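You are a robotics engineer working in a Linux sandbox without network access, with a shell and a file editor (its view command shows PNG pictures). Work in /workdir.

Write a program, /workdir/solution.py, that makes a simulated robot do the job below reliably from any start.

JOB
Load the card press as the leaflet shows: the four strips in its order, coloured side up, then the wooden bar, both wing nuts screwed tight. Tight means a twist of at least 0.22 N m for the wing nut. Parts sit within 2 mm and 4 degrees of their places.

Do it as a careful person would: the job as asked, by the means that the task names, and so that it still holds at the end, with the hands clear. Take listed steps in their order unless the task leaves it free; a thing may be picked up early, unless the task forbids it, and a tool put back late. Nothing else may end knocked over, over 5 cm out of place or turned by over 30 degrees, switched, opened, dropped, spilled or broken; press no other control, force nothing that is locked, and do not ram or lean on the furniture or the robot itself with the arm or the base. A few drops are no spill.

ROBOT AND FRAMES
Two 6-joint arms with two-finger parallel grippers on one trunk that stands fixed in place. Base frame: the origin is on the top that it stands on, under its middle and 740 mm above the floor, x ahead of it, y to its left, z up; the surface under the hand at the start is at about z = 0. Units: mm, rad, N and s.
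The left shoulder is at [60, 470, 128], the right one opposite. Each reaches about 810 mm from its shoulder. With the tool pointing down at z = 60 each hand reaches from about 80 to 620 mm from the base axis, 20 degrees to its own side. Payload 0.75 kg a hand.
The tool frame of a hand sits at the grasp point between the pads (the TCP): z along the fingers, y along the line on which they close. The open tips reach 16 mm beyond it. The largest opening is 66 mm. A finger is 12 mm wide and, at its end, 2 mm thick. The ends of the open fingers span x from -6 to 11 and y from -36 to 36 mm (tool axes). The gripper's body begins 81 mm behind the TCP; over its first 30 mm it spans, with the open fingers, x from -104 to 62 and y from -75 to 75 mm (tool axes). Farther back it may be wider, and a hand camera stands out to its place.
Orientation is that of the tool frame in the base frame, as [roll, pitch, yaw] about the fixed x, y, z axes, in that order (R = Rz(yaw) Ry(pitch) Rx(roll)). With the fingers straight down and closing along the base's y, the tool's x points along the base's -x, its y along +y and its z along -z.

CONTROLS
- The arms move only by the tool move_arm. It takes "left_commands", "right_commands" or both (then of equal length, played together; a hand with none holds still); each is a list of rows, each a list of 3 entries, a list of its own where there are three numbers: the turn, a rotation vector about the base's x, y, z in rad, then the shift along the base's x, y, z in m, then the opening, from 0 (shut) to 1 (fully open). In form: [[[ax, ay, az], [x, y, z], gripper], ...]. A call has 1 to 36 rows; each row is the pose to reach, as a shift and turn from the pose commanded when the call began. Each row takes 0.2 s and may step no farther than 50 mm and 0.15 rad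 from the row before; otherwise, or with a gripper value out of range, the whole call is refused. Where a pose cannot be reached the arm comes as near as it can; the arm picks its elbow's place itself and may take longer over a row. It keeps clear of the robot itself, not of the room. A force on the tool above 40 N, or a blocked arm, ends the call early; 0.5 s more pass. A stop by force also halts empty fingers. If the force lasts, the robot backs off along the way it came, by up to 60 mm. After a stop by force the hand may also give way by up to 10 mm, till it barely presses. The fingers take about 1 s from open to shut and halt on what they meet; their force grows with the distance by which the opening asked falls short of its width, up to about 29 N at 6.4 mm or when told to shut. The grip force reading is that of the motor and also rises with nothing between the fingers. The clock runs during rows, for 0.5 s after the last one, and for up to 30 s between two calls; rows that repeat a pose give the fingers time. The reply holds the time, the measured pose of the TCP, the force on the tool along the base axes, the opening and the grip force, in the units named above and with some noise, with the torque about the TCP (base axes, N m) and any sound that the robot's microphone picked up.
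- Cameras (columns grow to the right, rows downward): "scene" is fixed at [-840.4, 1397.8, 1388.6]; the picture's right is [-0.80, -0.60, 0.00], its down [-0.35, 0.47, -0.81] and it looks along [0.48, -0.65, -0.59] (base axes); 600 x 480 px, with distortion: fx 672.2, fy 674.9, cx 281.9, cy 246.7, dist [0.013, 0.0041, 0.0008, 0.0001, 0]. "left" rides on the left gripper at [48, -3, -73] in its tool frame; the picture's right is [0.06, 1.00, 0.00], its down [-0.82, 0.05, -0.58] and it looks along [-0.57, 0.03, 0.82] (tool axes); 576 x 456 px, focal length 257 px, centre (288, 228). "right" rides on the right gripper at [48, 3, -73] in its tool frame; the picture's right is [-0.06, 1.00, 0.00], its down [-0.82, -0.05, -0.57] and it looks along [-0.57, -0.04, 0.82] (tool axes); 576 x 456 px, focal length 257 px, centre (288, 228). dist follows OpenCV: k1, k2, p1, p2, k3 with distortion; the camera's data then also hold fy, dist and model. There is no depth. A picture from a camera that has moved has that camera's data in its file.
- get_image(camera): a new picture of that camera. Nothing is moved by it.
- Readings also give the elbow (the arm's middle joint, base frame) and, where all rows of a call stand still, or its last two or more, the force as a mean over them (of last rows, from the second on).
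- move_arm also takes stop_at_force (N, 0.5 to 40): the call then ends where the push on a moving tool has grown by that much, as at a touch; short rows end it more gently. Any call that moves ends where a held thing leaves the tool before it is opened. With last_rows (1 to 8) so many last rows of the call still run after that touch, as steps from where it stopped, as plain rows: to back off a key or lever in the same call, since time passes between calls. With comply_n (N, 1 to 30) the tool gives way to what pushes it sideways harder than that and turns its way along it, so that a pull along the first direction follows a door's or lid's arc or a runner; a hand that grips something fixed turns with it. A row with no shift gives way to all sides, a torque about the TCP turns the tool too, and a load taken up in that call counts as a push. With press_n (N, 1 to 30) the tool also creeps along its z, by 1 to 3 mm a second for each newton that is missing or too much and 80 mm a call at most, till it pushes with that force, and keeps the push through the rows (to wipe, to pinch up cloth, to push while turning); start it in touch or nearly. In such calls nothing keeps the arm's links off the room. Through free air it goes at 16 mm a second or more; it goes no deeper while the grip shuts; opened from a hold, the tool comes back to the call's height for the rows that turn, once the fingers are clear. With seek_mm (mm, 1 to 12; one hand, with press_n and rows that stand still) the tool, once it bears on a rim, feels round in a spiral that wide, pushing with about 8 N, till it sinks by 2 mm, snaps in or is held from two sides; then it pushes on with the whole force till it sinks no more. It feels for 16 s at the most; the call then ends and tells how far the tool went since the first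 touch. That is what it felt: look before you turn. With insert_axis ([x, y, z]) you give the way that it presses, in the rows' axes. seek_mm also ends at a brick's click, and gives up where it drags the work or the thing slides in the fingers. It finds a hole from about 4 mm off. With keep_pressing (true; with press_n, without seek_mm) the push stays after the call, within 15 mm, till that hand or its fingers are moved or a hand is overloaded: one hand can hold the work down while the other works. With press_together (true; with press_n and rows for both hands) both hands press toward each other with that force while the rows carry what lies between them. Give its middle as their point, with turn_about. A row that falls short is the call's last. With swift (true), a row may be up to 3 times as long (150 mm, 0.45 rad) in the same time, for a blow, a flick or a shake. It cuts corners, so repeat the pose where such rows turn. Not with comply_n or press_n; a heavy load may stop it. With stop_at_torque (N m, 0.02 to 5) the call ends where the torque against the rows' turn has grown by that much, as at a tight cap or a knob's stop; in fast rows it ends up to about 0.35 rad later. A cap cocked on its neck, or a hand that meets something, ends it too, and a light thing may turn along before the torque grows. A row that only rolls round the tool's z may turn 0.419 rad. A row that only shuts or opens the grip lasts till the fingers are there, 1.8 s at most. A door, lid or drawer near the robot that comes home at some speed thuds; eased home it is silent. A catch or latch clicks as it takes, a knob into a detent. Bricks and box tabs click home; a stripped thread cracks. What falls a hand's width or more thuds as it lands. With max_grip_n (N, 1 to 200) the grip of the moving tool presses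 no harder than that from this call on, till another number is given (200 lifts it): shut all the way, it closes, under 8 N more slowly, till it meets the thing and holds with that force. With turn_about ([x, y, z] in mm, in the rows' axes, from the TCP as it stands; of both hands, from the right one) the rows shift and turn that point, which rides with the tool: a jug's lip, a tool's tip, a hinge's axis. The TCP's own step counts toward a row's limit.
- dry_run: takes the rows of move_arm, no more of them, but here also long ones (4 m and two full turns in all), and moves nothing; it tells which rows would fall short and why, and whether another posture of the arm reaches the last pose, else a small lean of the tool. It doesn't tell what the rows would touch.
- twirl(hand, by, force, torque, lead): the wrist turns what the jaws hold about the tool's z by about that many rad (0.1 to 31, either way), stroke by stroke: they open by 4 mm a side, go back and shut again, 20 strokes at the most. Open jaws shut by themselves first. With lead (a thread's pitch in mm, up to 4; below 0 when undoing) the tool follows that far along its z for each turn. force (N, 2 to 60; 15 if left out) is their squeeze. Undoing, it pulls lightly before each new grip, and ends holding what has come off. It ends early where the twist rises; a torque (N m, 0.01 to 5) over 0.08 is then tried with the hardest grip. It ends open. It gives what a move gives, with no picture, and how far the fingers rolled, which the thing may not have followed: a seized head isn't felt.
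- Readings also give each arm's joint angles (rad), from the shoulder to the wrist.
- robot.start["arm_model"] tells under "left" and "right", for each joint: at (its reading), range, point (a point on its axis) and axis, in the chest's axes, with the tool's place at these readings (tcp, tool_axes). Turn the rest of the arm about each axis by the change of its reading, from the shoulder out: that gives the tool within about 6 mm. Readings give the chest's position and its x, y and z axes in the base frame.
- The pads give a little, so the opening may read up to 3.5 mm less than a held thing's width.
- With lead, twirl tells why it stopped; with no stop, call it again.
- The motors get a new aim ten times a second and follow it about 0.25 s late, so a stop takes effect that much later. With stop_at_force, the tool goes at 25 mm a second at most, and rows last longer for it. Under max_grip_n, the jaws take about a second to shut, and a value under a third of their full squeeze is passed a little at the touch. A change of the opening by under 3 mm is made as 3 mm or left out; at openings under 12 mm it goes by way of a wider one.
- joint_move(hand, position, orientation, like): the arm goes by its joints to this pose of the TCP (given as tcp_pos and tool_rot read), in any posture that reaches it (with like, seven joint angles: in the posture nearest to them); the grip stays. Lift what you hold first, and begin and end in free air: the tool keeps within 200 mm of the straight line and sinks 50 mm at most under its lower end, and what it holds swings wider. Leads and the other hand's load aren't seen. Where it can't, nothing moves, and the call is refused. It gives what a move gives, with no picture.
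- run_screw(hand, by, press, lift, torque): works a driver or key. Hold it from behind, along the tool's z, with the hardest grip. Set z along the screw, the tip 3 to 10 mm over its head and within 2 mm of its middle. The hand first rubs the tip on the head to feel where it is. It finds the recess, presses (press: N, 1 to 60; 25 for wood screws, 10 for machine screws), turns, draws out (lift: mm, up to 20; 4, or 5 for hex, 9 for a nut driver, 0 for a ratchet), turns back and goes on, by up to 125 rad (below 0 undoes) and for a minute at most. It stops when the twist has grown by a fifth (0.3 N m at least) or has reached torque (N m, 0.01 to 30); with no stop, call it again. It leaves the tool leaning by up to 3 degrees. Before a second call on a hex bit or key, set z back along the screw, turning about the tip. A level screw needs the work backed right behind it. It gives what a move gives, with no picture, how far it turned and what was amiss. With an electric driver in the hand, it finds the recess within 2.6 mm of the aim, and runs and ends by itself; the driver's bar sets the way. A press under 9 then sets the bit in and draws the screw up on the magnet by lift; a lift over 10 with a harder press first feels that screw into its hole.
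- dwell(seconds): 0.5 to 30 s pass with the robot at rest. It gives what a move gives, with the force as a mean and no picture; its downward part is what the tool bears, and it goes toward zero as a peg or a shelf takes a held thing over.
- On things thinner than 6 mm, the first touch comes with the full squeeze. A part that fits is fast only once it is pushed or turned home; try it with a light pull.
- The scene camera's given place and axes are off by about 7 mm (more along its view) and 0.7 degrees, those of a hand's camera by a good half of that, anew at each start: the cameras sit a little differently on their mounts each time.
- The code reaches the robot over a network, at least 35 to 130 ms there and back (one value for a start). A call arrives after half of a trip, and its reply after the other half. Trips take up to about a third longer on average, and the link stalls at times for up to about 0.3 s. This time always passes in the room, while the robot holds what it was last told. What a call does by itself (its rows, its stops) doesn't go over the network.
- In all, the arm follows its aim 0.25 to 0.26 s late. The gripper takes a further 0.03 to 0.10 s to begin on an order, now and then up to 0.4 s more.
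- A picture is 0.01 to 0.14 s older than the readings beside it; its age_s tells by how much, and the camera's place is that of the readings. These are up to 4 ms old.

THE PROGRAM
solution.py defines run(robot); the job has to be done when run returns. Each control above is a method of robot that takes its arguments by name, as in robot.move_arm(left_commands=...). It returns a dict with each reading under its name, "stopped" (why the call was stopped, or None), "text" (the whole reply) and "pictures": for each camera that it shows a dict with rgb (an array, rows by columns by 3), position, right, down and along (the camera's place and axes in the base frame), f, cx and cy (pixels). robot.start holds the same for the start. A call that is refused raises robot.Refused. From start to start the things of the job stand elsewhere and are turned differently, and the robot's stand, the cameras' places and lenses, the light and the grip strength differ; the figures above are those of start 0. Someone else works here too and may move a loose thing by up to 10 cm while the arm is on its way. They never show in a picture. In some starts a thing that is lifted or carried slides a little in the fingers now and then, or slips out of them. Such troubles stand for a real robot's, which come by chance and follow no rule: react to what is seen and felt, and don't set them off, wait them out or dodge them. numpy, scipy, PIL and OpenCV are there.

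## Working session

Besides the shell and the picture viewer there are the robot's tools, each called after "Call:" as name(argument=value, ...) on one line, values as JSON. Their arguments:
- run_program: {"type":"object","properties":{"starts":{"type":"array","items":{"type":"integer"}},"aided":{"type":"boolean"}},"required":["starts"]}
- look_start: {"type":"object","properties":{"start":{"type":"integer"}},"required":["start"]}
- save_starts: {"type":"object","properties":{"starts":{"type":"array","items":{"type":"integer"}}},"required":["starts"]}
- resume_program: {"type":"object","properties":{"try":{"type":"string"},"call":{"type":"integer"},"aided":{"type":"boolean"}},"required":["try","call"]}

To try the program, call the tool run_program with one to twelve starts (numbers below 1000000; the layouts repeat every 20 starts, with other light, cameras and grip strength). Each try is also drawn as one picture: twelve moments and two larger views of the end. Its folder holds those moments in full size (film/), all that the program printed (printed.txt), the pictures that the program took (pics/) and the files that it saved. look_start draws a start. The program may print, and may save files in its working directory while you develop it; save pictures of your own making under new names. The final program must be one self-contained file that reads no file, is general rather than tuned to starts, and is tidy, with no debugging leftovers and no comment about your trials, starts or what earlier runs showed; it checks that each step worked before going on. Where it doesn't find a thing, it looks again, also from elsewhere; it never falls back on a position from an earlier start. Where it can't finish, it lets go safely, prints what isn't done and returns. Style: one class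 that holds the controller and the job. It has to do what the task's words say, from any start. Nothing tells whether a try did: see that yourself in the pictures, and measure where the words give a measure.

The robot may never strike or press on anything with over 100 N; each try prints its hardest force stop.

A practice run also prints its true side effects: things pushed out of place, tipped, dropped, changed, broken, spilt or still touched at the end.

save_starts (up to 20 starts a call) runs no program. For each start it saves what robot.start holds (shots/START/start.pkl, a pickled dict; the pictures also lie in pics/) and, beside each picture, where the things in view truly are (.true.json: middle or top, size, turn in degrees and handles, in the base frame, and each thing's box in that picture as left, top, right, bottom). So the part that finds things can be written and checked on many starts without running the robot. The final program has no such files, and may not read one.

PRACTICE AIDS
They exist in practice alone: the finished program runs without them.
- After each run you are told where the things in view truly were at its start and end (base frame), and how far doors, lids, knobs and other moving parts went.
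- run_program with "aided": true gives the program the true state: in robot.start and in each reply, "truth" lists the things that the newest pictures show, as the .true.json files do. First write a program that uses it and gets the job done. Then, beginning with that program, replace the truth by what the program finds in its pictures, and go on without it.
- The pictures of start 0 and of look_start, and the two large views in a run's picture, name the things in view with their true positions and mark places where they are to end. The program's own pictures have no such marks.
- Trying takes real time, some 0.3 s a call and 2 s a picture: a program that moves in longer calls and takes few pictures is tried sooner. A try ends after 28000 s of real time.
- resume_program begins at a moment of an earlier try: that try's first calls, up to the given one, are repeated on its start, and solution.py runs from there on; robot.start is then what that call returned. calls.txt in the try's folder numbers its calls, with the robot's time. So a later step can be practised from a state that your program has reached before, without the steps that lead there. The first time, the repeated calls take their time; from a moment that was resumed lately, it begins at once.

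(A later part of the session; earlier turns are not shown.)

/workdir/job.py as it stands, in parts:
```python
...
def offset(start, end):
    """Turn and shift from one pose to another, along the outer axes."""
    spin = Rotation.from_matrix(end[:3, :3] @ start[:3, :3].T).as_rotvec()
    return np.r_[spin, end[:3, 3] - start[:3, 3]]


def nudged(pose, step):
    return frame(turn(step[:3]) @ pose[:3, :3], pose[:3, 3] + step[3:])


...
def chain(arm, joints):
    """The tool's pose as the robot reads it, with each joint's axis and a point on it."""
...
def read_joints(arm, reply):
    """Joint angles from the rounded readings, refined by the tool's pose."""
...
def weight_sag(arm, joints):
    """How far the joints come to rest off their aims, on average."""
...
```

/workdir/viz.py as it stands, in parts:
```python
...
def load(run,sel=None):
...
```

```bash
cd /workdir; cat src/f_nut.py src/c_press.py; cat dev.py
```

```text
def nut_solids():
    """The corners of a wing nut's boss and wings: x along the span, z up the bore from the base."""
    ring = BOSS_RADIUS * np.exp(2j * np.pi * np.arange(20) / 20)
    boss = np.array([[spot.real, spot.imag, z] for spot in ring for z in (0, BOSS_HEIGHT)])
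    wing = np.array([[x, y, z] for x, z in WING for y in (-1.5, 1.5)])
    return [boss, wing, wing * [-1, 1, 1]]


def ground_under(points):
    return BOARD_TOP * on_board(points)


def resting_nut(spot, yaw, tilt, roll):
    """A nut with its middle over a spot, its bore tipped toward yaw, let down till it touches."""
    rotation = turn((yaw + np.pi / 2) * Z) @ turn(tilt * X) @ turn(roll * Z)
    place = np.r_[spot[:2], 0] - rotation @ NUT_MIDDLE
    corners = carry(frame(rotation, place), np.concatenate(nut_solids()))
    return frame(rotation, place + (ground_under(corners) - corners[:, 2]).max() * Z)


def nut_silhouette(view, pose, solids, spacing):
    """Points on a nut's silhouette, their pixels and the silhouette's outward normals there."""
    hulls, pieces = [], []
    for solid in solids:
        corners = carry(pose, solid)
        pixels = project(view, corners)
        order = cv2.convexHull(pixels.astype(np.float32), returnPoints=False)[:, 0]
        corners, pixels = corners[order], pixels[order]
        sides = np.roll(pixels, -1, 0) - pixels
        normals = unit(sides[:, ::-1] * [1, -1])
        ends = np.r_[0, np.cumsum(np.linalg.norm(sides, axis=1))]
        marks = np.arange(spacing / 2, ends[-1], spacing)
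        side = np.searchsorted(ends, marks) - 1
        share = ((marks - ends[side]) / np.diff(ends)[side])[:, None]
        hulls.append((normals, (normals * pixels).sum(1)))
        pieces.append(np.c_[corners[side] + share * (np.roll(corners, -1, 0) - corners)[side],
                            pixels[side] + share * sides[side], normals[side]])
    for own, piece in enumerate(pieces):
        free = [(piece[:, 3:5] @ normals.T - limits).max(1) > 0
                for other, (normals, limits) in enumerate(hulls) if other != own]
        pieces[own] = piece[np.all(free, 0)]
    rim = np.concatenate(pieces)
    return rim[:, :3], rim[:, 3:5], rim[:, 5:]


def edge_maps(view, slack):
    """For twelve directions, how clear an edge with that normal is near each pixel."""
    tones = cv2.GaussianBlur(np.log(cv2.medianBlur(view.rgb, 3).astype(np.float32) + 30), (0, 0), 0.9)
    gx, gy = (cv2.Sobel(tones, -1, *order, scale=1 / 8) for order in ((1, 0), (0, 1)))
    xx, xy, yy = (gx * gx).sum(2), (gx * gy).sum(2), (gy * gy).sum(2)
    size, normal = np.sqrt(xx + yy), np.arctan2(2 * xy, xx - yy)
    clarity = size ** 2 / (size ** 2 + 0.06 ** 2) * (view.fingers == 0)
    kernel = cv2.getStructuringElement(cv2.MORPH_ELLIPSE, (2 * slack + 1, 2 * slack + 1))
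    maps = [clarity * np.exp(2.5 * (np.cos(normal - angle) - 1)) for angle in np.arange(12) * np.pi / 6]
    return np.array([cv2.dilate(layer.astype(np.float32), kernel) for layer in maps])


def edge_support(maps, pixels, normals):
    """The mean clarity of the edges under a silhouette; pixels may have leading axes."""
    layers = np.round(np.arctan2(normals[:, 1], normals[:, 0]) / np.pi * 12).astype(int) % 12
    spots = np.clip(np.round(pixels).astype(int), 0, np.array(maps.shape[:0:-1]) - 1)
    return maps[layers, spots[..., 1], spots[..., 0]].mean(-1)


def nut_guesses(views, spot, radius, count):
    """The likeliest resting poses of a nut near a spot, with their scores."""
    solids = nut_solids()
    shifts = np.mgrid[-radius:radius + 0.1:1.5, -radius:radius + 0.1:1.5, 0:1].reshape(3, -1).T
    middle = np.r_[spot[:2], BOARD_TOP + 6]
    scales = [view.focal / np.linalg.norm(middle - view.pose[:3, 3]) for view in views]
    maps = [edge_maps(view, int(scale > 1.1)) for view, scale in zip(views, scales)]
    moves = [(project(view, middle + shifts) - project(view, middle))[:, None] for view in views]
    guesses = []
    for tilt, roll in NUT_ATTITUDES:
        for yaw in np.radians(np.arange(0, 360 if tilt else 180, 10)):
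            pose = resting_nut(spot, yaw, np.radians(tilt), np.radians(roll))
            scores = 0
            for view, layers, move, scale in zip(views, maps, moves, scales):
                _, pixels, normals = nut_silhouette(view, pose, solids, 2 * scale)
                scores = scores + edge_support(layers, pixels + move, normals) / len(views)
            guesses.append((scores.max(), shifted(pose, shifts[scores.argmax()])))
    return sorted(guesses, key=lambda guess: -guess[0])[:count]


def refine_nut(views, maps, start, resting=True):
    """Draws a nut's silhouettes onto the pictures' edges. Returns a score and the pose."""
    solids, pose, prior = nut_solids(), start @ frame(place=NUT_MIDDLE), np.linalg.inv(spread(8, 2))
    start, solids = pose, [solid - NUT_MIDDLE for solid in solids]
    for reach in (4, 4, 3, 3, 2, 2, 1.5):
        normal, pull, scores = prior.copy(), -prior @ offset(start, pose), []
        steps = np.arange(-reach, reach + 0.1, 0.5)
        for view, layers in zip(views, maps):
            points, pixels, normals = nut_silhouette(view, pose, solids, 2.0)
            scores.append(edge_support(layers, pixels, normals))
            track = pixels[:, None] + steps[:, None] * normals[:, None]
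            across = normals[:, None]
            change = np.linalg.norm(sample(view.tones, track + across) - sample(view.tones, track - across), axis=2)
            likely = change / (change + 0.3) * np.exp(-0.5 * (steps / reach / 1.5) ** 2)
            miss, peak = steps[likely.argmax(1)], likely.max(1)
            weights = peak ** 2 / (1 + (2 * miss / reach) ** 2) * (sample(view.fingers, pixels) == 0)
            slope = np.stack([((project(view, points + 0.1 * axis) - pixels) * normals).sum(1) / 0.1
                              for axis in np.eye(3)], 1)
            slope = np.c_[np.cross(points - pose[:3, 3], slope), slope]
            normal += slope.T @ (slope * weights[:, None])
            pull += slope.T @ (weights * miss)
        if resting:
            corners = carry(pose, np.concatenate(solids))
            gaps = corners[:, 2] - ground_under(corners)
            slope = np.r_[np.cross(corners[gaps.argmin()] - pose[:3, 3], Z), Z]
            normal += 30 * np.outer(slope, slope)
            pull -= 30 * slope * gaps.min()
        pose = nudged(pose, np.linalg.solve(normal, pull))
    return np.mean(scores), pose @ frame(place=-NUT_MIDDLE)


def fit_nut(views, spot, radius=7.5):
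    """The score and pose of the nut that near pictures show at about a spot."""
    maps = [edge_maps(view, 0) for view in views]
    return max((refine_nut(views, maps, pose) for _, pose in nut_guesses(views, spot, radius, 12)),
               key=lambda fit: fit[0])


def fit_threaded_nut(views, foot):
    """The score and pose of a nut on a stud that leaves the stack at foot."""
    solids, maps = nut_solids(), [edge_maps(view, 1) for view in views]
    shifts = np.mgrid[-1:2, -1:2, -1:10].reshape(3, -1).T
    moves = [(project(view, foot + NUT_MIDDLE + shifts) - project(view, foot + NUT_MIDDLE))[:, None] for view in views]
    guesses = []
    for span in np.radians(np.arange(0, 180, 4)):
        pose, scores = frame(turn(span * Z), foot), 0
        for view, layers, move in zip(views, maps, moves):
            _, pixels, normals = nut_silhouette(view, pose, solids, 3.0)
            scores = scores + edge_support(layers, pixels + move, normals)
        guesses.append((scores.max(), shifted(pose, shifts[scores.argmax()])))
    return refine_nut(views, [edge_maps(view, 0) for view in views], max(guesses, key=lambda guess: guess[0])[1], False)


def nut_spots(view):
    """Places on the table round which the picture has edges of all directions, and how clear."""
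    maps = edge_maps(view, 0).transpose(1, 2, 0)
    quarters = np.ascontiguousarray(maps.reshape(*maps.shape[:2], 4, 3).mean(3))
    plan, seen, corner = plan_view(view, quarters, BOARD_TOP + 5, 2)
    busy = np.sort(cv2.GaussianBlur(plan * seen[..., None], (0, 0), 5), axis=2)[..., :2].mean(2)
    busy -= cv2.GaussianBlur(busy, (0, 0), 14)
    peaks = np.argwhere((busy == ndimage.maximum_filter(busy, 15)) & (busy > 0.045) & seen)
    return [(busy[tuple(peak)], corner + np.r_[2 * peak, 0]) for peak in peaks]


def boss_grips(nut):
    """The two tool poses that take a lying nut by the faces of its boss, from above."""
    up = np.sign(nut[2, 1]) * nut[:3, 1]
    tips = carry(nut, BOSS_HEIGHT / 2 * Z) + BOSS_GRIP * up
    return [frame(np.c_[np.cross(side * nut[:3, 2], -up), side * nut[:3, 2], -up], tips + FINGER_TIP * up)
            for side in (1, -1)]


def upright_grips(nut):
    """The two tool poses that take a standing nut across its boss."""
    span = np.arctan2(nut[1, 0], nut[0, 0])
    return [downward(nut[:3, 3] + (FINGER_TIP + 1.5) * Z, span + half) for half in (0, np.pi)]


def tipping_pose(spot, heading, side):
    """The tool's pose when a nut held by its faces meets a spot with its base's far edge."""
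    ahead = turn(heading * Z) @ X
    along = ahead * np.sin(TIPPING) - Z * np.cos(TIPPING)
    bore = ahead * np.cos(TIPPING) + Z * np.sin(TIPPING)
    place = spot + BOSS_RADIUS * ahead + BOSS_HEIGHT / 2 * bore - (BOSS_RADIUS + BOSS_GRIP + FINGER_TIP) * along
    return frame(np.c_[np.cross(side * bore, along), side * bore, along], place)


def warmth(rgb):
    """High on wood, low on the grey board and on steel."""
    colour = rgb.astype(np.float32) + 8
    return (colour[..., 0] - colour[..., 2]) / colour.sum(-1)


def press_cell(view):
    """Where the press's middle lies in the frame of a view that is right up to whole cells."""
    sides = [(side, end) for side in (-1, 1) for end in (-1, 1)]
    pairs = [([side * 20, end * y, BLOCK_TOP], [side * 33, end * y, 16])
             for side, end in sides for y in (10, 30, 50, 70)]
    pairs += [([side * 10, end * 103, BLOCK_TOP], [side * 10, end * 120, BLOCK_TOP]) for side, end in sides]
    pairs += [([side * 45, end * y, 18], [side * 60, end * y, 18]) for side, end in sides for y in (98, 110)]
    pairs += [([side * x, end * 120, 18], [side * x, end * 133, 18]) for side, end in sides for x in (31, 43)]
    cells = np.array([(x, y, 0) for x in range(100, 560, 20) for y in range(-300, 320, 20)])
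    pixels = project(view, cells[:, None, None] + np.array(pairs))
    values = sample(cv2.GaussianBlur(warmth(view.rgb), (0, 0), 1), pixels)
    seen = sample(1 - view.fingers, pixels).all(2)
    scores = ((np.clip((values[..., 0] - values[..., 1]) / 0.07, -1, 1) * seen).sum(1)
              / np.maximum(seen.sum(1), 0.7 * len(pairs)))
    second, best = np.argsort(scores)[-2:]
    return cells[best] if scores[best] > max(0.5, scores[second] + 0.08) else None

"""development wrapper: logging, saved state for resuming"""
import traceback,sys,pickle,copy,time,os,glob
import numpy as np,cv2
import job
from job import *
np.set_printoptions(suppress=True,linewidth=200,precision=2)
class Rec:
    def __init__(s,robot,n=0): s._r=robot; s.n=n; s.start=robot.start; s.Refused=robot.Refused; s.last=robot.start; s.truth=robot.start.get('truth'); s.log=[]
    def __getattr__(s,name):
        f=getattr(s._r,name)
        def g(**kw):
            r=f(**kw); s.n+=1; s.last=r
            if name=='get_image': s.truth=r.get('truth')
            s.log.append((s.n,name,kw,{k:v for k,v in r.items() if k!='pictures'}))
            return r
        return g
def nutfmt(T):
    ax=T[:3,2]; up=T[:3,:3].T@Z
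    return '%s yaw %.0f tilt %.0f roll %.0f span %.0f'%(carry(T,NUT_MIDDLE).round(1),np.degrees(np.arctan2(ax[1],ax[0])),np.degrees(np.arccos(np.clip(ax[2],-1,1))),np.degrees(np.arctan(up[0]/(up[1]+1e-9))),np.degrees(np.arctan2(T[1,0],T[0,0])))
_fit_nut=job.fit_nut; _refine=job.refine_nut; _thr=job.fit_threaded_nut
class Dev(CardPressJob):
    def __init__(s,robot,resume=None):
        s.f=open('dev.txt','w',buffering=1); s.views=[]
        if resume:
            d=pickle.load(open(resume,'rb')); s.robot=Rec(robot,d.pop('n')); s.__dict__.update(d)
        else:
            super().__init__(Rec(robot)); s.P=None
        def fit(*a,**k):
            r=_fit_nut(*a,**k); s.say(' fit_nut %.2f'%r[0],nutfmt(r[1]),'truth',s.near('wing nut',r[1][:3,3])); return r
        job.fit_nut=fit
        def thr(*a,**k):
            r=_thr(*a,**k); s.say(' on_stud %.2f'%r[0],r[1][:3,3].round(1),nutfmt(r[1]),'truth',s.near('wing nut',r[1][:3,3])); return r
        job.fit_threaded_nut=thr
        if not hasattr(s,'page'): s.page=page_frame(157,0,0)
        for a in s.arms: a.__dict__.setdefault('threaded',False)
    def near(s,name,p):
        T=[t for t in (s.robot.truth or []) if name in t['name']]
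        if not T or s.P is None: return None
        t=min(T,key=lambda t:np.linalg.norm(np.array(t['centre'])-s.P-p)); return '%s yaw %.0f tilt %.0f z %s'%(np.array(t['centre'])-s.P,t['yaw'],t['tilt'],t['foot_top_z'])
    def say(s,*a):
        print('[%d]'%s.robot.n,*[np.round(x,2) if isinstance(x,(np.ndarray,float)) else x for x in a],file=s.f)
    def mark(s,name=''):
        d={k:v for k,v in s.__dict__.items() if k not in('robot','f','views')}; d['n']=s.robot.n
        d=copy.deepcopy(d)
        for a in d['arms']:
            a.overviews=a.overviews if s.stack_top<66 else []
        pickle.dump(d,open('state_%d.pkl'%s.robot.n,'wb')); s.say('mark',name,'t=',s.robot.last.get('time_s'))
    def look(s,arm):
        n=len(arm.fixes); v=super().look(arm)
        s.views.append(SimpleNamespace(n=s.robot.n,arm=arm.name,truth=s.robot.truth,kind=[f.name for f in traceback.extract_stack()[-5:-1]],**{k:x for k,x in vars(v).items() if k not in('rgb','tones','fingers')}))
        if s.P is None:
            for t in s.robot.truth or []:
                if t['name']=='card press': s.P=np.array(t['centre'])*[1,1,0]
        if len(arm.fixes)==n: s.say('no fix')
        return v
    def dump(s):
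        pickle.dump(s.views,open('views.pkl','wb')); pickle.dump(s.robot.log,open('log.pkl','wb'))
    def show(s,arm,T,tag=''):
        m=offset(T,s.pose(arm)); s.say(tag,'miss',m[3:].round(1),np.degrees(m[:3]).round(1),'F',arm.force,'open',arm.opening,s.robot.last.get(arm.name+'_gripper_force'),s.robot.last.get('stopped') or '')
    def insist(s,step,*a):
        def g(*a):
            s.mark('%s %s'%(step.__name__,getattr(a[0],'name','') if a else ''))
            try: return step(*a)
            except RuntimeError as e: s.say('TROUBLE',e); raise
        return super().insist(g,*a)
    def locate_slab(s,part):
        p=super().locate_slab(part); s.say('located',part.colour,fmt(p)); return p
    def held_slab(s,arm,part,grip,*a):
        g=super().held_slab(arm,part,grip,*a); s.say(' ',arm.name,'holes',carry(s.pose(arm)@g,[[0,-80,-part.size[2]/2],[0,80,-part.size[2]/2]]).round(1).ravel(),'slip',np.degrees(offset(grip,g)[:3]).round(1),offset(grip,g)[3:].round(1),'F',arm.force,arm.opening); return g
    def stacked(s,arm,part):
        r=super().stacked(arm,part); s.say(part.colour,'stacked',r); return r
    def settle(s,arm,pose,*a,**k):
        n=s.robot.n; m=super().settle(arm,pose,*a,**k); s.say('  settle',s.robot.n-n,m[3:].round(1),np.degrees(m[:3]).round(1)); return m
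    def feel_down(s,arm,pose,r,d):
        super().feel_down(arm,pose,r,d); s.show(arm,pose,' feel %.1f'%r)
    def sweep(s,*a):
        r=super().sweep(*a); s.say('sightings',['%.2f %s'%(c,x[:2].round()) for c,x in r[:8]]); return r
    def pinch(s,arm,nut,pose,*a):
        def rf(*a,**k):
            r=_refine(*a,**k); s.say(' recheck %.2f'%r[0],offset(a[2],r[1])[3:].round(1)); return r
        job.refine_nut=rf
        try: super().pinch(arm,nut,pose,*a)
        finally: job.refine_nut=_refine
        s.show(arm,pose,'pinch '+arm.name)
    def set_down(s,arm,pose):
        super().set_down(arm,pose); s.show(arm,pose,'set_down')
    def plan_setting_down(s,*a):
        t=time.process_time(); r=super().plan_setting_down(*a); s.say('plan',r[0],np.degrees(r[1]),'%.1fs'%(time.process_time()-t)); return r
    def start_nut(s,arm,held):
        s.held=held; s.mark('start_nut'); super().start_nut(arm,held); s.say('started',carry(s.pose(arm),held[:3,3]),'F',arm.force); s.mark('screw')
    def check_boss(s,arm):
        s.say('  boss',arm.opening,'at',s.pose(arm)[:3,3].round(1),'F',arm.force); super().check_boss(arm)
    def roll(s,arm,by,*a,**k):
        r=super().roll(arm,by,*a,**k)
        if by>0: s.say('  roll %.2f wound %.2f'%(by,s.wound(arm)),'T',arm.torque,'F',arm.force,'at',s.pose(arm)[:3,3].round(1),arm.opening)
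        return r
    def allowed(s,arm,poses,*a):
        r=super().allowed(arm,poses,*a)
        if not r: s.say('not allowed',s.robot.last['text'][:200])
        return r
    def act(s,c,**k):
        r=super().act(c,**k)
        std=('time_s','left_','right_','chest','joints allow','truth')
        extra=[l for l in r['text'].split('\n') if l.strip() and not l.startswith(std) and 'joints allow' not in l and 'stops so far' not in l]
        if extra: s.say('TEXT',extra)
        return r
def fmt(T): return str(T[:3,3].round(1))+str(np.degrees(offset(np.eye(4),T)[:3]).round(1))
```

```bash
cd /workdir; ls runs | tail -12; ls runs/028_start29; cat viz.py lg.sh h3.py h4.py h5.py h6.py; cat k13.py; cat src/b_grid.py | head -40
```

```text
026_start10
027_start17
028_start20
028_start21
028_start22
028_start23
028_start24
028_start25
028_start26
028_start27
028_start28
028_start29
calls.txt
dev.txt
film
film.png
log.pkl
pics
printed.txt
solution.py
state_112.pkl
state_140.pkl
state_167.pkl
state_183.pkl
state_224.pkl
state_258.pkl
state_267.pkl
state_277.pkl
state_287.pkl
state_51.pkl
state_83.pkl
views.pkl
from job import *
import pickle,sys
np.set_printoptions(suppress=True,linewidth=200,precision=2)
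def prep(v):
    v.fingers=finger_mask(v); v.tones=np.log(cv2.GaussianBlur(v.rgb.astype(np.float32),(0,0),0.6)+40); return v
def draw(v,pts=(),sc=2,mask=True,crop=None,label=''):
    im=cv2.resize(v.rgb[...,::-1],None,fx=sc,fy=sc,interpolation=cv2.INTER_CUBIC)
    if mask:
        c,_=cv2.findContours(cv2.resize(v.fingers,None,fx=sc,fy=sc,interpolation=0),cv2.RETR_LIST,cv2.CHAIN_APPROX_SIMPLE); cv2.drawContours(im,c,-1,(255,128,0),1)
    for k,P in enumerate(pts):
        for u in (project(v,P).reshape(-1,2)+.5)*sc-.5:
            if abs(u).max()<5000: cv2.circle(im,tuple(int(round(x*16)) for x in u),16,[(0,255,0),(0,255,255),(255,0,255),(255,255,0)][k%4],-1,cv2.LINE_AA,4)
    if crop is not None:
        x,y,w,h=[int(c*sc) for c in crop]; im=cv2.copyMakeBorder(im,2000,2000,2000,2000,0)[2000+np.clip(y,-2000,1900):,2000+np.clip(x,-2000,1900):][:h,:w].copy()
    cv2.putText(im,label or str(getattr(v,'n','')),(4,16),0,0.55,(0,255,0),2)
    return im
def sheet(name,ims,cols):
    ims=list(ims)
    while len(ims)%cols: ims.append(ims[0]*0)
    cv2.imwrite(name,np.vstack([np.hstack(ims[i:i+cols]) for i in range(0,len(ims),cols)]))
def fmt(T): return str(T[:3,3].round(2))+str(np.degrees(offset(np.eye(4),T)[:3]).round(2))

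def nutfmt(T):
    ax=T[:3,2]; up=T[:3,:3].T@Z
    return '%s yaw %.0f tilt %.0f roll %.0f span %.0f'%(carry(T,NUT_MIDDLE).round(1),np.degrees(np.arctan2(ax[1],ax[0])),np.degrees(np.arccos(ax[2])),np.degrees(np.arctan(up[0]/(up[1]+1e-9))),np.degrees(np.arctan2(T[1,0],T[0,0])))
def nutdraw(v,T,sc=4,w=100,label=''):
    c=project(v,carry(T,NUT_MIDDLE)); return draw(v,[nut_silhouette(v,T,nut_solids(),3)[0]],sc,False,(c[0]-w/2,c[1]-w/2,w,w),label)

def load(run,sel=None):
    import glob,os
    d=glob.glob('/workdir/runs/%s'%run)[0]
    V=pickle.load(open(d+'/views.pkl','rb'))
    F=sorted([f for f in glob.glob(d+'/pics/*.png') if not os.path.basename(f).startswith('000')],key=lambda f:int(os.path.basename(f).split('_')[0]))
    N=[l[0] for l in pickle.load(open(d+'/log.pkl','rb')) if l[1]=='get_image']
    F=dict(zip(N[::-1],F[::-1]))
    P=[np.array(t['centre'])*[1,1,0] for w in V for t in w.truth or [] if t['name']=='card press'][:1]
    V=[v for v in V if sel is None or sel(v)]
    for v in V:
        v.rgb=cv2.imread(F[v.n])[...,::-1].copy(); prep(v); v.P=P[0] if P else None
    return V
#!/bin/sh
# lg.sh run from to
grep -v "  settle\|  roll 0.04\|  roll 4.[01]" runs/$1/dev.txt | awk -v a=${2:-0} -v b=${3:-99999} '{n=substr($1,2,length($1)-2)+0; if(n>=a&&n<=b)print}' | cut -c1-${4:-170}
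import pickle,sys,numpy as np
from job import *
np.set_printoptions(suppress=True,linewidth=200,precision=1)
# list changes of the true places over a try
for run in sys.argv[1:]:
    V=pickle.load(open('runs/%s/views.pkl'%run,'rb')); P=None; known=[]
    print('==',run)
    for v in V:
        for t in v.truth or []:
            if P is None and t['name']=='card press': P=np.array(t['centre'])*[1,1,0]
    for v in V:
        for t in v.truth or []:
            c=np.array(t['centre'])-P
            if t['name']=='leaflet': continue
            if not any(k[0]==t['name'] and np.linalg.norm(k[1]-c)<5 for k in known):
                known.append((t['name'],c))
                held=np.linalg.norm(c[:2]-v.tool[:2,3])<60 and c[2]>60 or (abs(c[0])<4 and abs(c[1])<4 and c[2]>30)
                if v.n>50 and not held: print(v.n,v.kind[-1],t['name'],c,t['yaw'],t['tilt'])
from viz import *
ims=[]
for a in sys.argv[1:]:
    run,ns=a.split(':'); ns=[int(n) for n in ns.split(',')]
    for v in load(run,lambda v:v.n in ns): ims.append(draw(v,[],1,False,label='%s %d %s'%(run[-2:],v.n,v.kind[-1])))
sheet('v/a.png',ims,3)
import pickle,sys
V=pickle.load(open('runs/%s/views.pkl'%sys.argv[1],'rb'))
print([(v.n,v.kind[-1]) for v in V if int(sys.argv[2])<=v.n<=int(sys.argv[3])])
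import pickle,sys,numpy as np
L=pickle.load(open('runs/%s/log.pkl'%sys.argv[1],'rb')); arm=sys.argv[4]
for n,name,kw,r in L:
    if int(sys.argv[2])<=n<=int(sys.argv[3]):
        rows=kw.get(arm+'_commands',[])
        print(n,name,len(rows),r.get(arm+'_tcp_pos'),r.get(arm+'_wrist_force'),r.get(arm+'_opening'),r.get(arm+'_gripper_force'),r.get('time_s'),(r.get('stopped') or '')[:70], [l[:150] for l in r['text'].split('\n') if 'sound' in l or 'heard' in l or 'reach' in l])
import sys; sys.path.insert(0,'/workdir')
from dev import *
def run(robot):
    j=Dev(robot,'/workdir/runs/025_start17/state_203.pkl')
    try:
        for arm in (j.right,j.left): j.insist(j.fasten,arm)
        j.screw_down(j.right,j.nut_on_stud(j.right)); j.rise(j.right,TRAVEL)
    finally: j.dump()

# ---------------------------------------------------------------- pictures

def project(view, points):
    local = (np.asarray(points, float) - view.pose[:3, 3]) @ view.pose[:3, :3]
    return view.focal * local[..., :2] / np.maximum(local[..., 2:], 1e-3) + view.centre


def sight(view, pixels):
    """Rays through pixels, in the camera's axes."""
    flat = (np.asarray(pixels, float) - view.centre) / view.focal
    return np.concatenate([flat, np.ones_like(flat[..., :1])], -1)


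def on_level(view, pixels, height):
    rays = sight(view, pixels) @ view.pose[:3, :3].T
    reach = (height - view.pose[2, 3]) / np.minimum(rays[..., 2:], -1e-3)
    return view.pose[:3, 3] + rays * reach


def sample(image, pixels):
    """The image's values at an array of pixel places (zero outside)."""
    shape = pixels.shape[:-1]
    flat = np.clip(pixels.reshape(-1, 2), -9, 9999).astype(np.float32)
    flat = np.concatenate([flat, np.zeros((-len(flat) % 256, 2), np.float32)]).reshape(-1, 256, 2)
    values = cv2.remap(image, flat, None, cv2.INTER_LINEAR)
    return values.reshape(-1, *image.shape[2:])[:int(np.prod(shape))].reshape(shape + image.shape[2:])


def grid_marks(view):
    """Points on thin light lines over a grey ground: their pixels and directions."""
    grey = cv2.GaussianBlur(np.log(view.rgb.astype(np.float32).mean(2) + 12), (0, 0), 0.9)
    gx, gy = (cv2.Sobel(grey, -1, *order, scale=1 / 8) for order in ((1, 0), (0, 1)))
    gxx, gxy, gyy = (cv2.Sobel(grey, -1, *order, scale=1 / 4) for order in ((2, 0), (1, 1), (0, 2)))
    crest = np.maximum(-(gxx + gyy), 0)
    cos2, sin2, size = (cv2.GaussianBlur(part * crest, (0, 0), 1.5)
                        for part in ((gxx - gyy) / 2, gxy, np.hypot((gxx - gyy) / 2, gxy)))
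    angle = np.arctan2(sin2, cos2) / 2
    nx, ny = -np.sin(angle), np.cos(angle)
    bend = -(gxx * nx * nx + 2 * gxy * nx * ny + gyy * ny * ny)
```

View /workdir/start0/pics/000_scene.png

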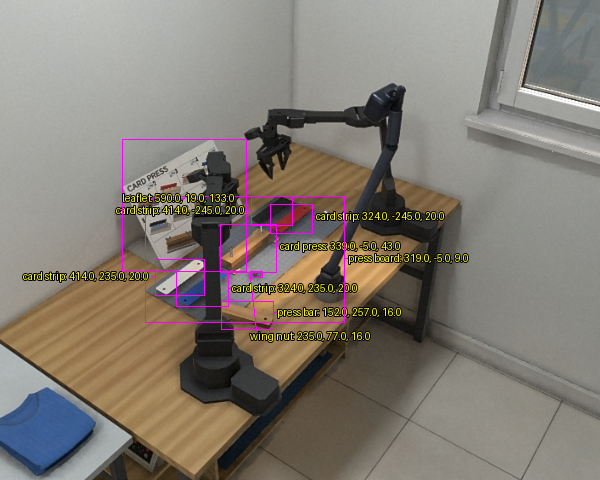

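```bash
cd /workdir; grep -n "" runs/028_start23/dev.txt | awk -F: '{print}' | sed 's/^[0-9]*://' | awk '{n=substr($1,2,length($1)-2)+0; if(n>=640&&n<=775)print}' | cut -c1-200; python3 - <<'E'
import pickle,glob,numpy as np
np.set_printoptions(suppress=True,precision=3,linewidth=200)
for f in sorted(glob.glob('runs/028_start23/state_*.pkl'),key=lambda f:int(f.split('_')[-1][:-4])):
    d=pickle.load(open(f,'rb')); print(d['n'],[a.trim for a in d['arms']])
E
```

```text
[641]   settle 4 [ 1.1 -0.7  0.9] [-0.2 -0.1  0.1]
[642] pinch right miss [-1.1  0.4 -0.8] [ 0.   0.1 -0.1] F [ 0.2 -0.2  0.6] open 14.7 33.2 
[642]   boss 14.7 at [-114.4  -35.    26.1] F [ 0.2 -0.2  0.6]
[642] mark start_nut t= 1335.3
[643]   boss 14.7 at [-107.1  -24.9  116.3] F [ 0.   0.1 -1.2]
[645]   boss 14.7 at [  4.7 -68.5 107.6] F [0.4 1.1 1.9]
[648]   settle 3 [ 1.   2.  -0.3] [0.8 0.3 1. ]
[649]  feel 1.4 miss [-1.4 -0.1 -2.3] [ 0.4 -0.7 -0.4] F [ 0.8  1.6 -1.6] open 14.7 33.0 
[650]   roll 4.80 wound 2.48 T [0.03 0.09 0.07] F [ 2.6  1.2 -5.6] at [ -2.1 -82.1  89.8] 14.7
[651]   boss 15.0 at [ -6.5 -83.   92. ] F [ 4.3  9.4 -8.3]
[653] started [ -1.54 -83.99  77.47] F [ 1.5  2.6 -0.4]
[653] mark screw t= 1372.6
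[658]  on_stud 0.63 [ -0.2 -80.2  72.8] [ -0.  -80.1  82.8] yaw 23 tilt 1 roll 2 span 114 truth [  0. -80.  83.] yaw -66 tilt 0 z [72.0, 93.0]
[661]   settle 2 [-0.1 -1.3 -0.6] [-1.1 -0.4 -0.7]
[663]   roll 3.16 wound 2.16 T [0.03 0.01 0.07] F [-3.1 -4.8 -0.8] at [ -1.2 -81.9  90.7] 24.3
[667]   roll 3.98 wound 2.04 T [0.02 0.03 0.09] F [-0.8 -3.7 -2. ] at [ -1.4 -81.7  90.9] 24.0
[671]   roll 4.10 wound 2.05 T [0.03 0.01 0.07] F [-2.3 -3.3 -1.2] at [ -1.  -82.   90.9] 24.0
[675]   roll 4.10 wound 2.05 T [-0.01 -0.01  0.12] F [-2.5 -2.6 -1. ] at [ -1.5 -81.9  91. ] 24.3
[679]   roll 4.10 wound 2.05 T [0.03 0.01 0.07] F [-1.4 -3.5 -1.1] at [ -1.2 -82.   91.2] 24.3
[683]   roll 4.09 wound 2.04 T [0.01 0.   0.06] F [-1.1 -2.6 -1.9] at [ -1.6 -81.7  90.7] 24.0
[687]   roll 4.10 wound 2.05 T [0.03 0.   0.11] F [-2.6 -3.2 -1.4] at [ -1.3 -81.7  90.7] 23.7
[691]   roll 4.09 wound 2.05 T [0.   0.02 0.11] F [-1.9 -2.7 -1.4] at [ -1.7 -81.6  90.9] 23.7
[695]   roll 4.10 wound 2.04 T [ 0.04 -0.02  0.1 ] F [-0.6 -3.1 -1.4] at [ -1.4 -81.8  90.9] 23.7
[699]   roll 4.10 wound 2.04 T [-0.02  0.03  0.05] F [-0.9 -2.8 -0.6] at [ -1.4 -81.7  90.7] 24.0
[703] TEXT ['stopped in row 31 (right hand): the torque grew by the amount asked; the commanded pose is now the measured one']
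[703]   roll 4.10 wound 1.81 T [-0.05  0.05  0.03] F [-0.3 -0.2 -0.2] at [  0.1 -81.6  88.8] 24.0
[704]   roll 0.04 wound 1.83 T [-0.03  0.08  0.29] F [ 0.4 -0.7  3.5] at [  0.3 -81.6  88.4] 24.6
[705]   roll 0.04 wound 1.87 T [-0.13  0.04  0.31] F [ 0.9 -0.8  3.6] at [  0.3 -81.7  88.3] 24.6
[706]   roll 0.04 wound 1.90 T [-0.08  0.01  0.33] F [0.7 0.  3.4] at [  0.3 -81.7  88.4] 24.6
[707]   roll 0.04 wound 1.94 T [-0.12 -0.05  0.39] F [ 1.  -1.1  1.7] at [  0.2 -81.8  88.3] 24.9
[708]   roll 0.04 wound 1.98 T [-0.14 -0.05  0.39] F [ 0.2 -1.5  2.5] at [  0.3 -81.9  88.3] 24.9
[709]   roll 0.04 wound 2.01 T [-0.21  0.03  0.44] F [-0.6 -1.5  4.1] at [  0.5 -81.9  88.3] 25.2
[710]   roll 0.04 wound 2.05 T [-0.14 -0.11  0.49] F [ 0.5 -1.4 -0.6] at [  0.5 -81.9  88.2] 25.2
[711]   roll 0.04 wound 2.09 T [-0.26  0.13  0.53] F [ 0.1 -0.6  4. ] at [  0.4 -81.9  88.2] 25.5
[712]   roll 0.04 wound 2.13 T [-0.31  0.01  0.58] F [ 0.3 -1.4  4.8] at [  0.4 -82.   88.1] 25.5
[718]  on_stud 0.55 [  0.4 -79.8  66.4] [  0.2 -79.7  76.4] yaw 163 tilt 2 roll -85 span 169 truth [  0. -79.  76.] yaw 169 tilt 0 z [66.0, 86.0]
[718] mark fasten left t= None
[725]  on_stud 0.11 [ 1.3 79.5 74.2] [ 0.7 80.4 84.1] yaw 125 tilt 6 roll -41 span 174 truth [  0. -79.  76.] yaw 169 tilt 0 z [66.0, 86.0]
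[743] sightings ['1.13 [ -98. -106.]', '0.41 [  -2. -132.]', '0.37 [-294.  -35.]', '0.33 [-300.   64.]', '0.26 [-244.  366.]']
[751]  fit_nut 0.74 [ -96.7 -106.2   14.5] yaw -54 tilt 119 roll 0 span 36 truth [ -97. -105.   14.] yaw -144 tilt 120 z [2.0, 26.0]
[753] plan [-115.  140.    8.] 30.0 3.6s
[757]  recheck 0.64 [ 0.7 -0.   1. ]
[761]   settle 3 [-3.8  1.   1.1] [0.6 1.5 1.6]
[763]   settle 2 [0.1 0.  0.5] [-0.1  0.1  0.4]
[764] pinch right miss [ 0.2  0.1 -0.4] [ 0.1 -0.1 -0.4] F [0.2 0.  1.1] open 8.7 18.2 
[769]   settle 3 [-1.   2.3  9.9] [ 1.7 -0.6 -0. ]
[769] TROUBLE the wing nut could not be set down
[773]   settle 2 [-5.2  2.5  2.1] [2.2 1.5 1.9]
51 [array([0., 0., 0., 0., 0., 0.]), array([0., 0., 0., 0., 0., 0.])]
76 [array([0., 0., 0., 0., 0., 0.]), array([ 0.002, -0.007,  0.015, -0.003, -0.006,  0.003])]
83 [array([0., 0., 0., 0., 0., 0.]), array([ 0.002, -0.007,  0.015, -0.003, -0.006,  0.003])]
91 [array([0., 0., 0., 0., 0., 0.]), array([ 0.002, -0.007,  0.015, -0.003, -0.006,  0.003])]
99 [array([0., 0., 0., 0., 0., 0.]), array([ 0.002, -0.007,  0.015, -0.003, -0.006,  0.003])]
110 [array([ 0.   , -0.013,  0.017, -0.004, -0.01 ,  0.003]), array([ 0.002, -0.007,  0.015, -0.003, -0.006,  0.003])]
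139 [array([ 0.003, -0.005,  0.016, -0.003, -0.011,  0.004]), array([ 0.002, -0.007,  0.015, -0.003, -0.006,  0.003])]
179 [array([ 0.003, -0.007,  0.02 , -0.004, -0.011,  0.006]), array([ 0.002, -0.007,  0.015, -0.003, -0.006,  0.003])]
197 [array([ 0.003, -0.007,  0.02 , -0.004, -0.011,  0.006]), array([-0.001, -0.017,  0.022, -0.002, -0.009, -0.001])]
221 [array([ 0.003, -0.007,  0.02 , -0.004, -0.011,  0.006]), array([ 0.003, -0.008,  0.023, -0.   , -0.009,  0.   ])]
235 [array([ 0.003, -0.007,  0.02 , -0.004, -0.011,  0.006]), array([ 0.003, -0.008,  0.023, -0.   , -0.009,  0.   ])]
241 [array([ 0.003, -0.007,  0.02 , -0.004, -0.011,  0.006]), array([ 0.003, -0.008,  0.023, -0.   , -0.009,  0.   ])]
272 [array([ 0.003,  0.005,  0.004, -0.008, -0.001,  0.   ]), array([ 0.003, -0.008,  0.023, -0.   , -0.009,  0.   ])]
395 [array([ 0.003,  0.005,  0.004, -0.008, -0.001,  0.   ]), array([ 0.005, -0.049,  0.013,  0.005,  0.007, -0.004])]
422 [array([ 0.003,  0.005,  0.004, -0.008, -0.001,  0.   ]), array([ 0.008, -0.096,  0.008,  0.008,  0.018, -0.009])]
451 [array([ 0.003,  0.005,  0.004, -0.008, -0.001,  0.   ]), array([ 0.009, -0.14 ,  0.006,  0.014,  0.029, -0.019])]
480 [array([ 0.003,  0.005,  0.004, -0.008, -0.001,  0.   ]), array([ 0.032, -0.164,  0.003,  0.025,  0.02 , -0.021])]
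516 [array([ 0.003,  0.005,  0.004, -0.008, -0.001,  0.   ]), array([-0.019, -0.126, -0.017,  0.083,  0.061, -0.091])]
642 [array([ 0.003,  0.001,  0.007, -0.006, -0.002, -0.003]), array([-0.033, -0.063, -0.091,  0.126,  0.158, -0.13 ])]
653 [array([ 0.003,  0.001,  0.007, -0.006, -0.002, -0.003]), array([ 0.025,  0.031, -0.228, -0.016,  0.295,  0.   ])]
718 [array([ 0.003,  0.001,  0.007, -0.006, -0.002, -0.003]), array([-0.02 , -0.01 , -0.17 ,  0.094,  0.225, -0.079])]
776 [array([ 0.003,  0.001,  0.007, -0.006, -0.002, -0.003]), array([ 0.031, -0.086, -0.102, -0.208,  0.141,  0.279])]
820 [array([ 0.003,  0.001,  0.007, -0.006, -0.002, -0.003]), array([ 0.022, -0.068, -0.121,  0.017,  0.25 ,  0.002])]
874 [array([ 0.003,  0.001,  0.007, -0.006, -0.002, -0.003]), array([ 0.022, -0.068, -0.121,  0.017,  0.25 ,  0.002])]
932 [array([ 0.002, -0.002,  0.003, -0.006,  0.009, -0.002]), array([ 0.036, -0.123, -0.06 ,  0.208,  0.132, -0.242])]
943 [array([-0.005, -0.001,  0.016,  0.013, -0.015, -0.016]), array([ 0.036, -0.123, -0.06 ,  0.208,  0.132, -0.242])]
```

```bash
cd /workdir; cat > h8.py <<'E'
import pickle,sys,glob,numpy as np
from job import *
np.set_printoptions(suppress=True,precision=1,linewidth=200)
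for run in sys.argv[1:]:
    L=pickle.load(open('runs/%s/log.pkl'%run,'rb')); d=pickle.load(open(sorted(glob.glob('runs/%s/state_*.pkl'%run))[0],'rb'))
    print('==',run)
    for arm in d['arms']:
        cmd=None; res=[]; tag='start'; q=None
        def flush():
            if res: print(arm.name,tag,len(res),'median',np.median(res,0),'first',res[0])
        for n,name,kw,r in L:
            if name!='move_arm': continue
            rows=kw.get(arm.name+'_commands')
            q=read_joints(arm,r); T=chain(arm,q)[0]
            if cmd is None:
                if rows is None: cmd=chain(arm,q-weight_sag(arm,q))[0]; continue
                cmd=chain(arm,arm.zero-weight_sag(arm,arm.zero))[0]
            if rows is None: continue
            if r['stopped'] or 'out of reach' in r['text']:
                flush(); res=[]; tag='%d %s F=%.0f'%(n,(r['stopped'] or 'reach')[:70],np.linalg.norm(r[arm.name+'_wrist_force'])); cmd=T; continue
            cmd=nudged(cmd,np.r_[rows[-1][0],np.array(rows[-1][1])*1000])
            e=offset(cmd,chain(arm,q-weight_sag(arm,q))[0])
            res.append(np.r_[np.degrees(e[:3]),e[3:]])
        flush()
E
python3 h8.py 028_start23 028_start20 028_start26 028_start24
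```

```text
== 028_start23
left start 256 median [ 0.2 -0.3 -0.3 -1.5  1.9 -1.4] first [0.3 0.1 0.6 2.1 1.  0. ]
left 1007 stopped in row 10 (left hand): the torque grew by the amount asked; th F=1 16 median [-1.6 -0.7  1.1  1.5 -2.3  4.1] first [-1.6 -1.   1.   1.4 -2.3  4.1]
right start 37 median [-0.  -0.1 -0.  -1.3 -2.   1.1] first [-0.1  0.2  0.   2.9 -0.4  0.5]
right 191 stopped in row 5 (right hand): the held thing left the tool; the comma F=2 106 median [-0.3 -0.8 -0.   2.4 -0.1  1.7] first [ 0.2 -0.3  0.1  0.2  0.  -6.3]
right 393 stopped in row 4 (right hand): the force on the tool passed its limit  F=5 18 median [ 1.2 -0.5  0.1  1.3  3.1  0.9] first [ 1.9 -0.8 -0.   1.4  3.6  2.3]
right 420 stopped in row 2 (right hand): the force on the tool passed its limit  F=4 20 median [ 1.  -0.5  0.1  1.2  2.2 -0.1] first [ 1.4 -0.7  0.1  1.2  2.1  2.1]
right 449 stopped in row 3 (right hand): the force on the tool passed its limit  F=5 168 median [0.5 0.2 0.1 1.1 2.6 1.1] first [ 1.8 -0.8 -0.   1.6  3.2  2.4]
right 703 stopped in row 31 (right hand): the torque grew by the amount asked; t F=0 97 median [0.8 0.9 0.1 1.9 1.8 3.5] first [ 1.1 -1.1  1.3  1.5  2.1  3.7]
right 872 stopped in row 5 (right hand): the force on the tool passed its limit  F=4 29 median [ 1.2 -0.6 -0.2  2.4  4.   2.7] first [ 1.3 -0.6  0.1  1.2  2.4  3.9]
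== 028_start20
left start 59 median [ 0.2 -0.3  0.  -2.6  3.6  0.6] first [ 0.2 -0.2  0.6  3.2  2.8  0.9]
left 176 stopped in row 7 (left hand): the held thing left the tool; the comman F=3 183 median [-0.5 -0.1 -0.  -0.5 -1.4  0. ] first [-0.4 -1.  -0.5  2.8 -5.1 -1. ]
left 568 stopped in row 31 (left hand): the torque grew by the amount asked; th F=1 15 median [-1.5 -0.7  0.7  1.7 -2.   3.9] first [-1.5 -1.   0.9  1.4 -2.   3.9]
right start 144 median [-0.  -0.1  0.1 -1.4 -2.8  0.3] first [-0.3  0.4  0.   1.6 -1.6  1.3]
right 428 stopped in row 30 (right hand): the torque grew by the amount asked; t F=1 43 median [ 0.  -0.5  0.9  1.   1.7  4.4] first [ 1.3 -1.2  1.   1.5  2.   3.9]
== 028_start26
left start 601 median [-0.3  0.1 -0.2 -2.9  2.  -0.2] first [ 0.6  0.1  0.7  1.5  0.3 -5.9]
right start 153 median [-0.  -0.1 -0.1 -2.2 -3.7  1. ] first [ 0.1  0.4  0.1  1.9 -1.1  0.3]
right 314 stopped in row 30 (right hand): the torque grew by the amount asked; t F=1 27 median [ 1.3 -0.5 -0.1  0.9  1.7  1.7] first [ 1.4 -0.8  1.2  0.9  1.8  1.7]
right 363 stopped in row 13 (right hand): the force on the tool passed its limit F=4 36 median [ 0.2 -0.8 -0.4 -2.3 -0.4  2.9] first [ 0.1 -0.2 -0.4 -1.1 -3.7 -6.2]
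== 028_start24
left start 153 median [ 0.1 -0.1  0.  -2.2  2.6 -0.3] first [0.4 0.  0.8 0.7 3.5 0.9]
left 513 stopped in row 30 (left hand): the torque grew by the amount asked; th F=1 2 median [-1.4 -1.1  1.2  1.7 -2.   4. ] first [-1.4 -1.1  1.   1.7 -2.   4. ]
left 516 stopped in row 1 (left hand): the held thing left the tool; the comman F=2 9 median [-0.2 -0.3 -0.   1.2 -1.2 -0.2] first [-1.4 -1.1 -0.   1.4 -2.4  3.8]
left 528 stopped in row 10 (left hand): the torque grew by the amount asked; th F=1 16 median [-1.4 -0.8  0.8  1.6 -2.3  3.8] first [-1.2 -1.3  1.   2.2 -1.5  4.1]
right start 192 median [-0.  -0.1 -0.1 -1.4 -1.6 -0.2] first [-0.2  0.4  0.1  2.7 -0.2 -0.3]
right 369 stopped in row 32 (right hand): the torque grew by the amount asked; t F=1 44 median [-0.7  1.2  0.7  1.2  1.8  6.9] first [ 1.4 -1.2  1.3  1.7  2.7  6.8]
```

```bash
cd /workdir; grep -h "out of reach" runs/02*/dev.txt | cut -c1-260 | sort | uniq | head -5; grep -l "left the tool" runs/*/dev.txt | wc -l; for f in $(grep -l "left the tool" runs/*/dev.txt); do r=$(basename $(dirname $f)); grep -B3 "TEXT.*left the tool" $f | grep -v settle | cut -c1-150 | tail -2 | sed "s/^/$r /"; done; python3 h3.py 028_start2{0,1,2,3,4,5,6,7,8,9} | grep -v "wing nut" | head -70
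```

```text
[220] TEXT ["left hand out of reach, approached as far as the arm can: row 12 (row 12: the arm would meet the robot's body; short by 19.0 mm and 0.087 rad)"]
[221] TEXT ["left hand out of reach, approached as far as the arm can: row 1 (row 1: the arm would meet the robot's body; short by 24.0 mm and 0.017 rad)"]
[222] TEXT ["left hand out of reach, approached as far as the arm can: row 1 (row 1: the arm would meet the robot's body; short by 24.0 mm and 0.017 rad)"]
[223] TEXT ["left hand out of reach, approached as far as the arm can: row 1 (row 1: the arm would meet the robot's body; short by 10.0 mm and 0.017 rad)"]
[225] TEXT ["left hand out of reach, approached as far as the arm can: row 2 (row 2: the arm would meet the robot's body; short by 4.0 mm and 0.0 rad)"]
8
027_start17 [514] mark start_nut t= 1207.1
027_start17 [515] TEXT ['stopped in row 6 (left hand): the held thing left the tool; the commanded pose is now the measured one']
028_start20 [175]   left holes [-261.1  240.    81.9 -110.   291.2   93.7] slip [ 0.5 -0.  -0.7] [-0.4 -0.2 -0. ] F [ 0.5 -0.1 -2.9] 41.3
028_start20 [176] TEXT ['heard: thud', 'stopped in row 7 (left hand): the held thing left the tool; the commanded pose is now the measured one']
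028_start21 [102] located blue [-14.8 240.2  20. ][-0.1  0.3 -0. ]
028_start21 [115] TEXT ['stopped in row 5 (left hand): the held thing left the tool; the commanded pose is now the measured one']
028_start22 [645] mark start_nut t= 1450.8
028_start22 [646] TEXT ['stopped in row 6 (left hand): the held thing left the tool; the commanded pose is now the measured one']
028_start23 [179] located black [  75.2 -239.9   18.6][-0.4  1.5 -0.1]
028_start23 [191] TEXT ['stopped in row 5 (right hand): the held thing left the tool; the commanded pose is now the measured one']
028_start24 [515]   roll 0.04 wound 1.76 T [0.04 0.01 0.28] F [-1.3 -2.   1.8] at [-1.6 77.3 91.1] 24.6
028_start24 [516] TEXT ['stopped in row 1 (left hand): the held thing left the tool; the commanded pose is now the measured one']
028_start25 [243] pinch right miss [-0.1  0.4  0.4] [ 0.2 -0.  -0. ] F [-0.7  2.2  0.3] open 8.8 16.1 
028_start25 [245] TEXT ['stopped in row 11 (right hand): the held thing left the tool; the commanded pose is now the measured one']
028_start29 [180] TROUBLE the bar lies askew in the fingers
028_start29 [181] TEXT ['stopped in row 1 (left hand): the held thing left the tool; the commanded pose is now the measured one']
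== 028_start20
185 <genexpr> press bar [-145.  166.   17.] 167.0 0
== 028_start21
125 <genexpr> card strip [-23. 243.  20.] -90.0 0
463 close_views card strip [-32. 173.  37.] -92.0 0
463 close_views card strip [-33. 174.  43.] -92.0 0
463 close_views press bar [-32. 175.  57.] 88.0 0
463 close_views press board [-52. 174.   9.] -92.0 0
463 close_views card press [-32. 174.  43.] -92.0 0
1059 nut_on_stud card strip [-24. 134.  37.] -92.0 0
1059 nut_on_stud card strip [-25. 135.  43.] -92.0 0
1059 nut_on_stud press bar [-24. 135.  57.] 88.0 0
1059 nut_on_stud card press [-25. 134.  43.] -92.0 0
1059 nut_on_stud press board [-45. 135.   9.] -92.0 0
== 028_start22
== 028_start23
201 <genexpr> card strip [  64. -241.   20.] -92.0 0
== 028_start24
== 028_start25
== 028_start26
373 nut_on_stud card strip [21. 29. 37.] -88.0 0
373 nut_on_stud card strip [21. 28. 43.] -88.0 0
373 nut_on_stud press bar [21. 28. 57.] -88.0 0
373 nut_on_stud card press [21. 29. 43.] -88.0 0
373 nut_on_stud press board [ 0. 28.  9.] -88.0 0
== 028_start27
== 028_start28
== 028_start29
180 held_slab press bar [-203.  247.   29.] -168.0 54
186 <genexpr> press bar [-200.  233.   27.] -167.0 89
```

```bash
cd /workdir; grep -l "out of reach, appr" runs/*/dev.txt; R=$(grep -l "out of reach, appr" runs/*/dev.txt | tail -1 | xargs dirname | xargs basename); python3 h8.py $R | cut -c1-220;  grep "out of reach, appr" runs/$R/dev.txt | cut -c1-330; python3 h6.py $R 217 232 left | cut -c1-120
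```

```text
runs/021_start8/dev.txt
runs/022_start10/dev.txt
runs/022_start16/dev.txt
runs/022_start19/dev.txt
runs/025_start10/dev.txt
runs/027_start17/dev.txt
runs/028_start22/dev.txt
== 028_start22
left start 59 median [ 0.1  0.   0.  -3.3  4.   0.5] first [ 0.3  0.1  0.7 -2.3  4.7  0.8]
left 180 stopped in row 5 (left hand): the held thing left the tool; the comman F=2 3 median [-1.  -0.1 -0.3  0.4 -0.8 -2.1] first [ 0.1 -0.1 -0.3  0.4  0.8 -8.1]
left 184 stopped in row 9 (left hand): the force on the tool passed its limit a F=5 83 median [-0.2  0.4 -0.1  0.2 -1.8 -5.7] first [-1.   0.2 -0.2 -0.7 -1.8 -1.8]
left 646 stopped in row 6 (left hand): the held thing left the tool; the comman F=2 80 median [-0.8 -0.  -0.  -0.7 -2.3  2.2] first [-1.7 -0.7 -0.   1.3 -2.6  2.9]
left 737 stopped in row 30 (left hand): the torque grew by the amount asked; th F=1 15 median [-1.1 -0.6  0.5  1.2 -0.9  1.7] first [-1.1 -0.9  0.7  1.1 -1.2  1.4]
right start 78 median [-0.2 -0.2 -0.2 -1.6 -2.6 -0.6] first [-0.2  0.6  0.   2.3 -1.5 -2.3]
right 275 stopped in row 5 (right hand): the held thing left the tool; the comma F=2 64 median [ 0.6 -0.4  0.   0.7  0.8 -0.5] first [ 1.  -0.6 -0.4  0.5  1.6 -1. ]
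right 360 reach F=5 83 median [-0.2  0.3 -0.8 -2.2  6.1  0.9] first [-0.4 -0.2  1.3  0.7  5.8 -8. ]
right 484 stopped in row 31 (right hand): the torque grew by the amount asked; t F=4 93 median [0.8 1.3 0.4 1.3 0.9 7.6] first [ 1.7 -1.1  1.   1.4  3.2  7.8]
[360] TEXT ["right hand out of reach, approached as far as the arm can: row 12 (row 12: the arm would meet the robot's body; short by 5.0 mm and 0.0 rad)"]
217 move_arm 14 [343.9, 137.8, 99.0] [-1.6, 1.3, 2.9] 41.4 22.2 502.9  []
218 move_arm 13 [340.4, 138.6, 98.9] [0.0, 1.5, -1.1] 41.4 22.4 506.2  []
219 move_arm 13 [339.9, 135.2, 98.5] [0.8, 0.4, -0.5] 41.4 22.9 509.3  []
220 move_arm 36 [338.5, 135.2, 88.8] [0.1, -0.7, -3.2] 41.4 22.7 517.1  []
221 get_image 0 None None None None None  []
222 move_arm 15 [338.6, 135.3, 72.2] [0.2, -0.3, -1.7] 41.4 22.8 521.1  []
223 get_image 0 None None None None None  []
224 move_arm 3 [338.7, 135.2, 72.2] [-0.1, -0.8, 0.3] 55.5 0.0 522.7  []
225 move_arm 4 [336.4, 137.5, 96.7] [0.6, 0.0, -1.7] 55.5 0.0 524.1  []
226 get_image 0 None None None None None  []
227 move_arm 2 [334.8, 139.5, 118.2] [0.2, 0.2, -2.4] 55.5 0.0 525.3  []
228 move_arm 14 [288.8, 473.5, 230.8] [1.0, -0.1, 0.1] 55.5 0.1 528.7  []
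229 move_arm 0 [288.7, 473.6, 230.7] [1.2, 0.0, 0.8] 55.5 0.1 529.8  []
230 move_arm 0 [288.3, 473.7, 230.5] [1.2, -0.5, 0.5] 55.5 0.1 534.4  []
231 get_image 0 None None None None None  []
232 move_arm 0 [288.0, 473.8, 230.5] [0.6, 0.6, 1.0] 55.5 0.0 538.0  []
```

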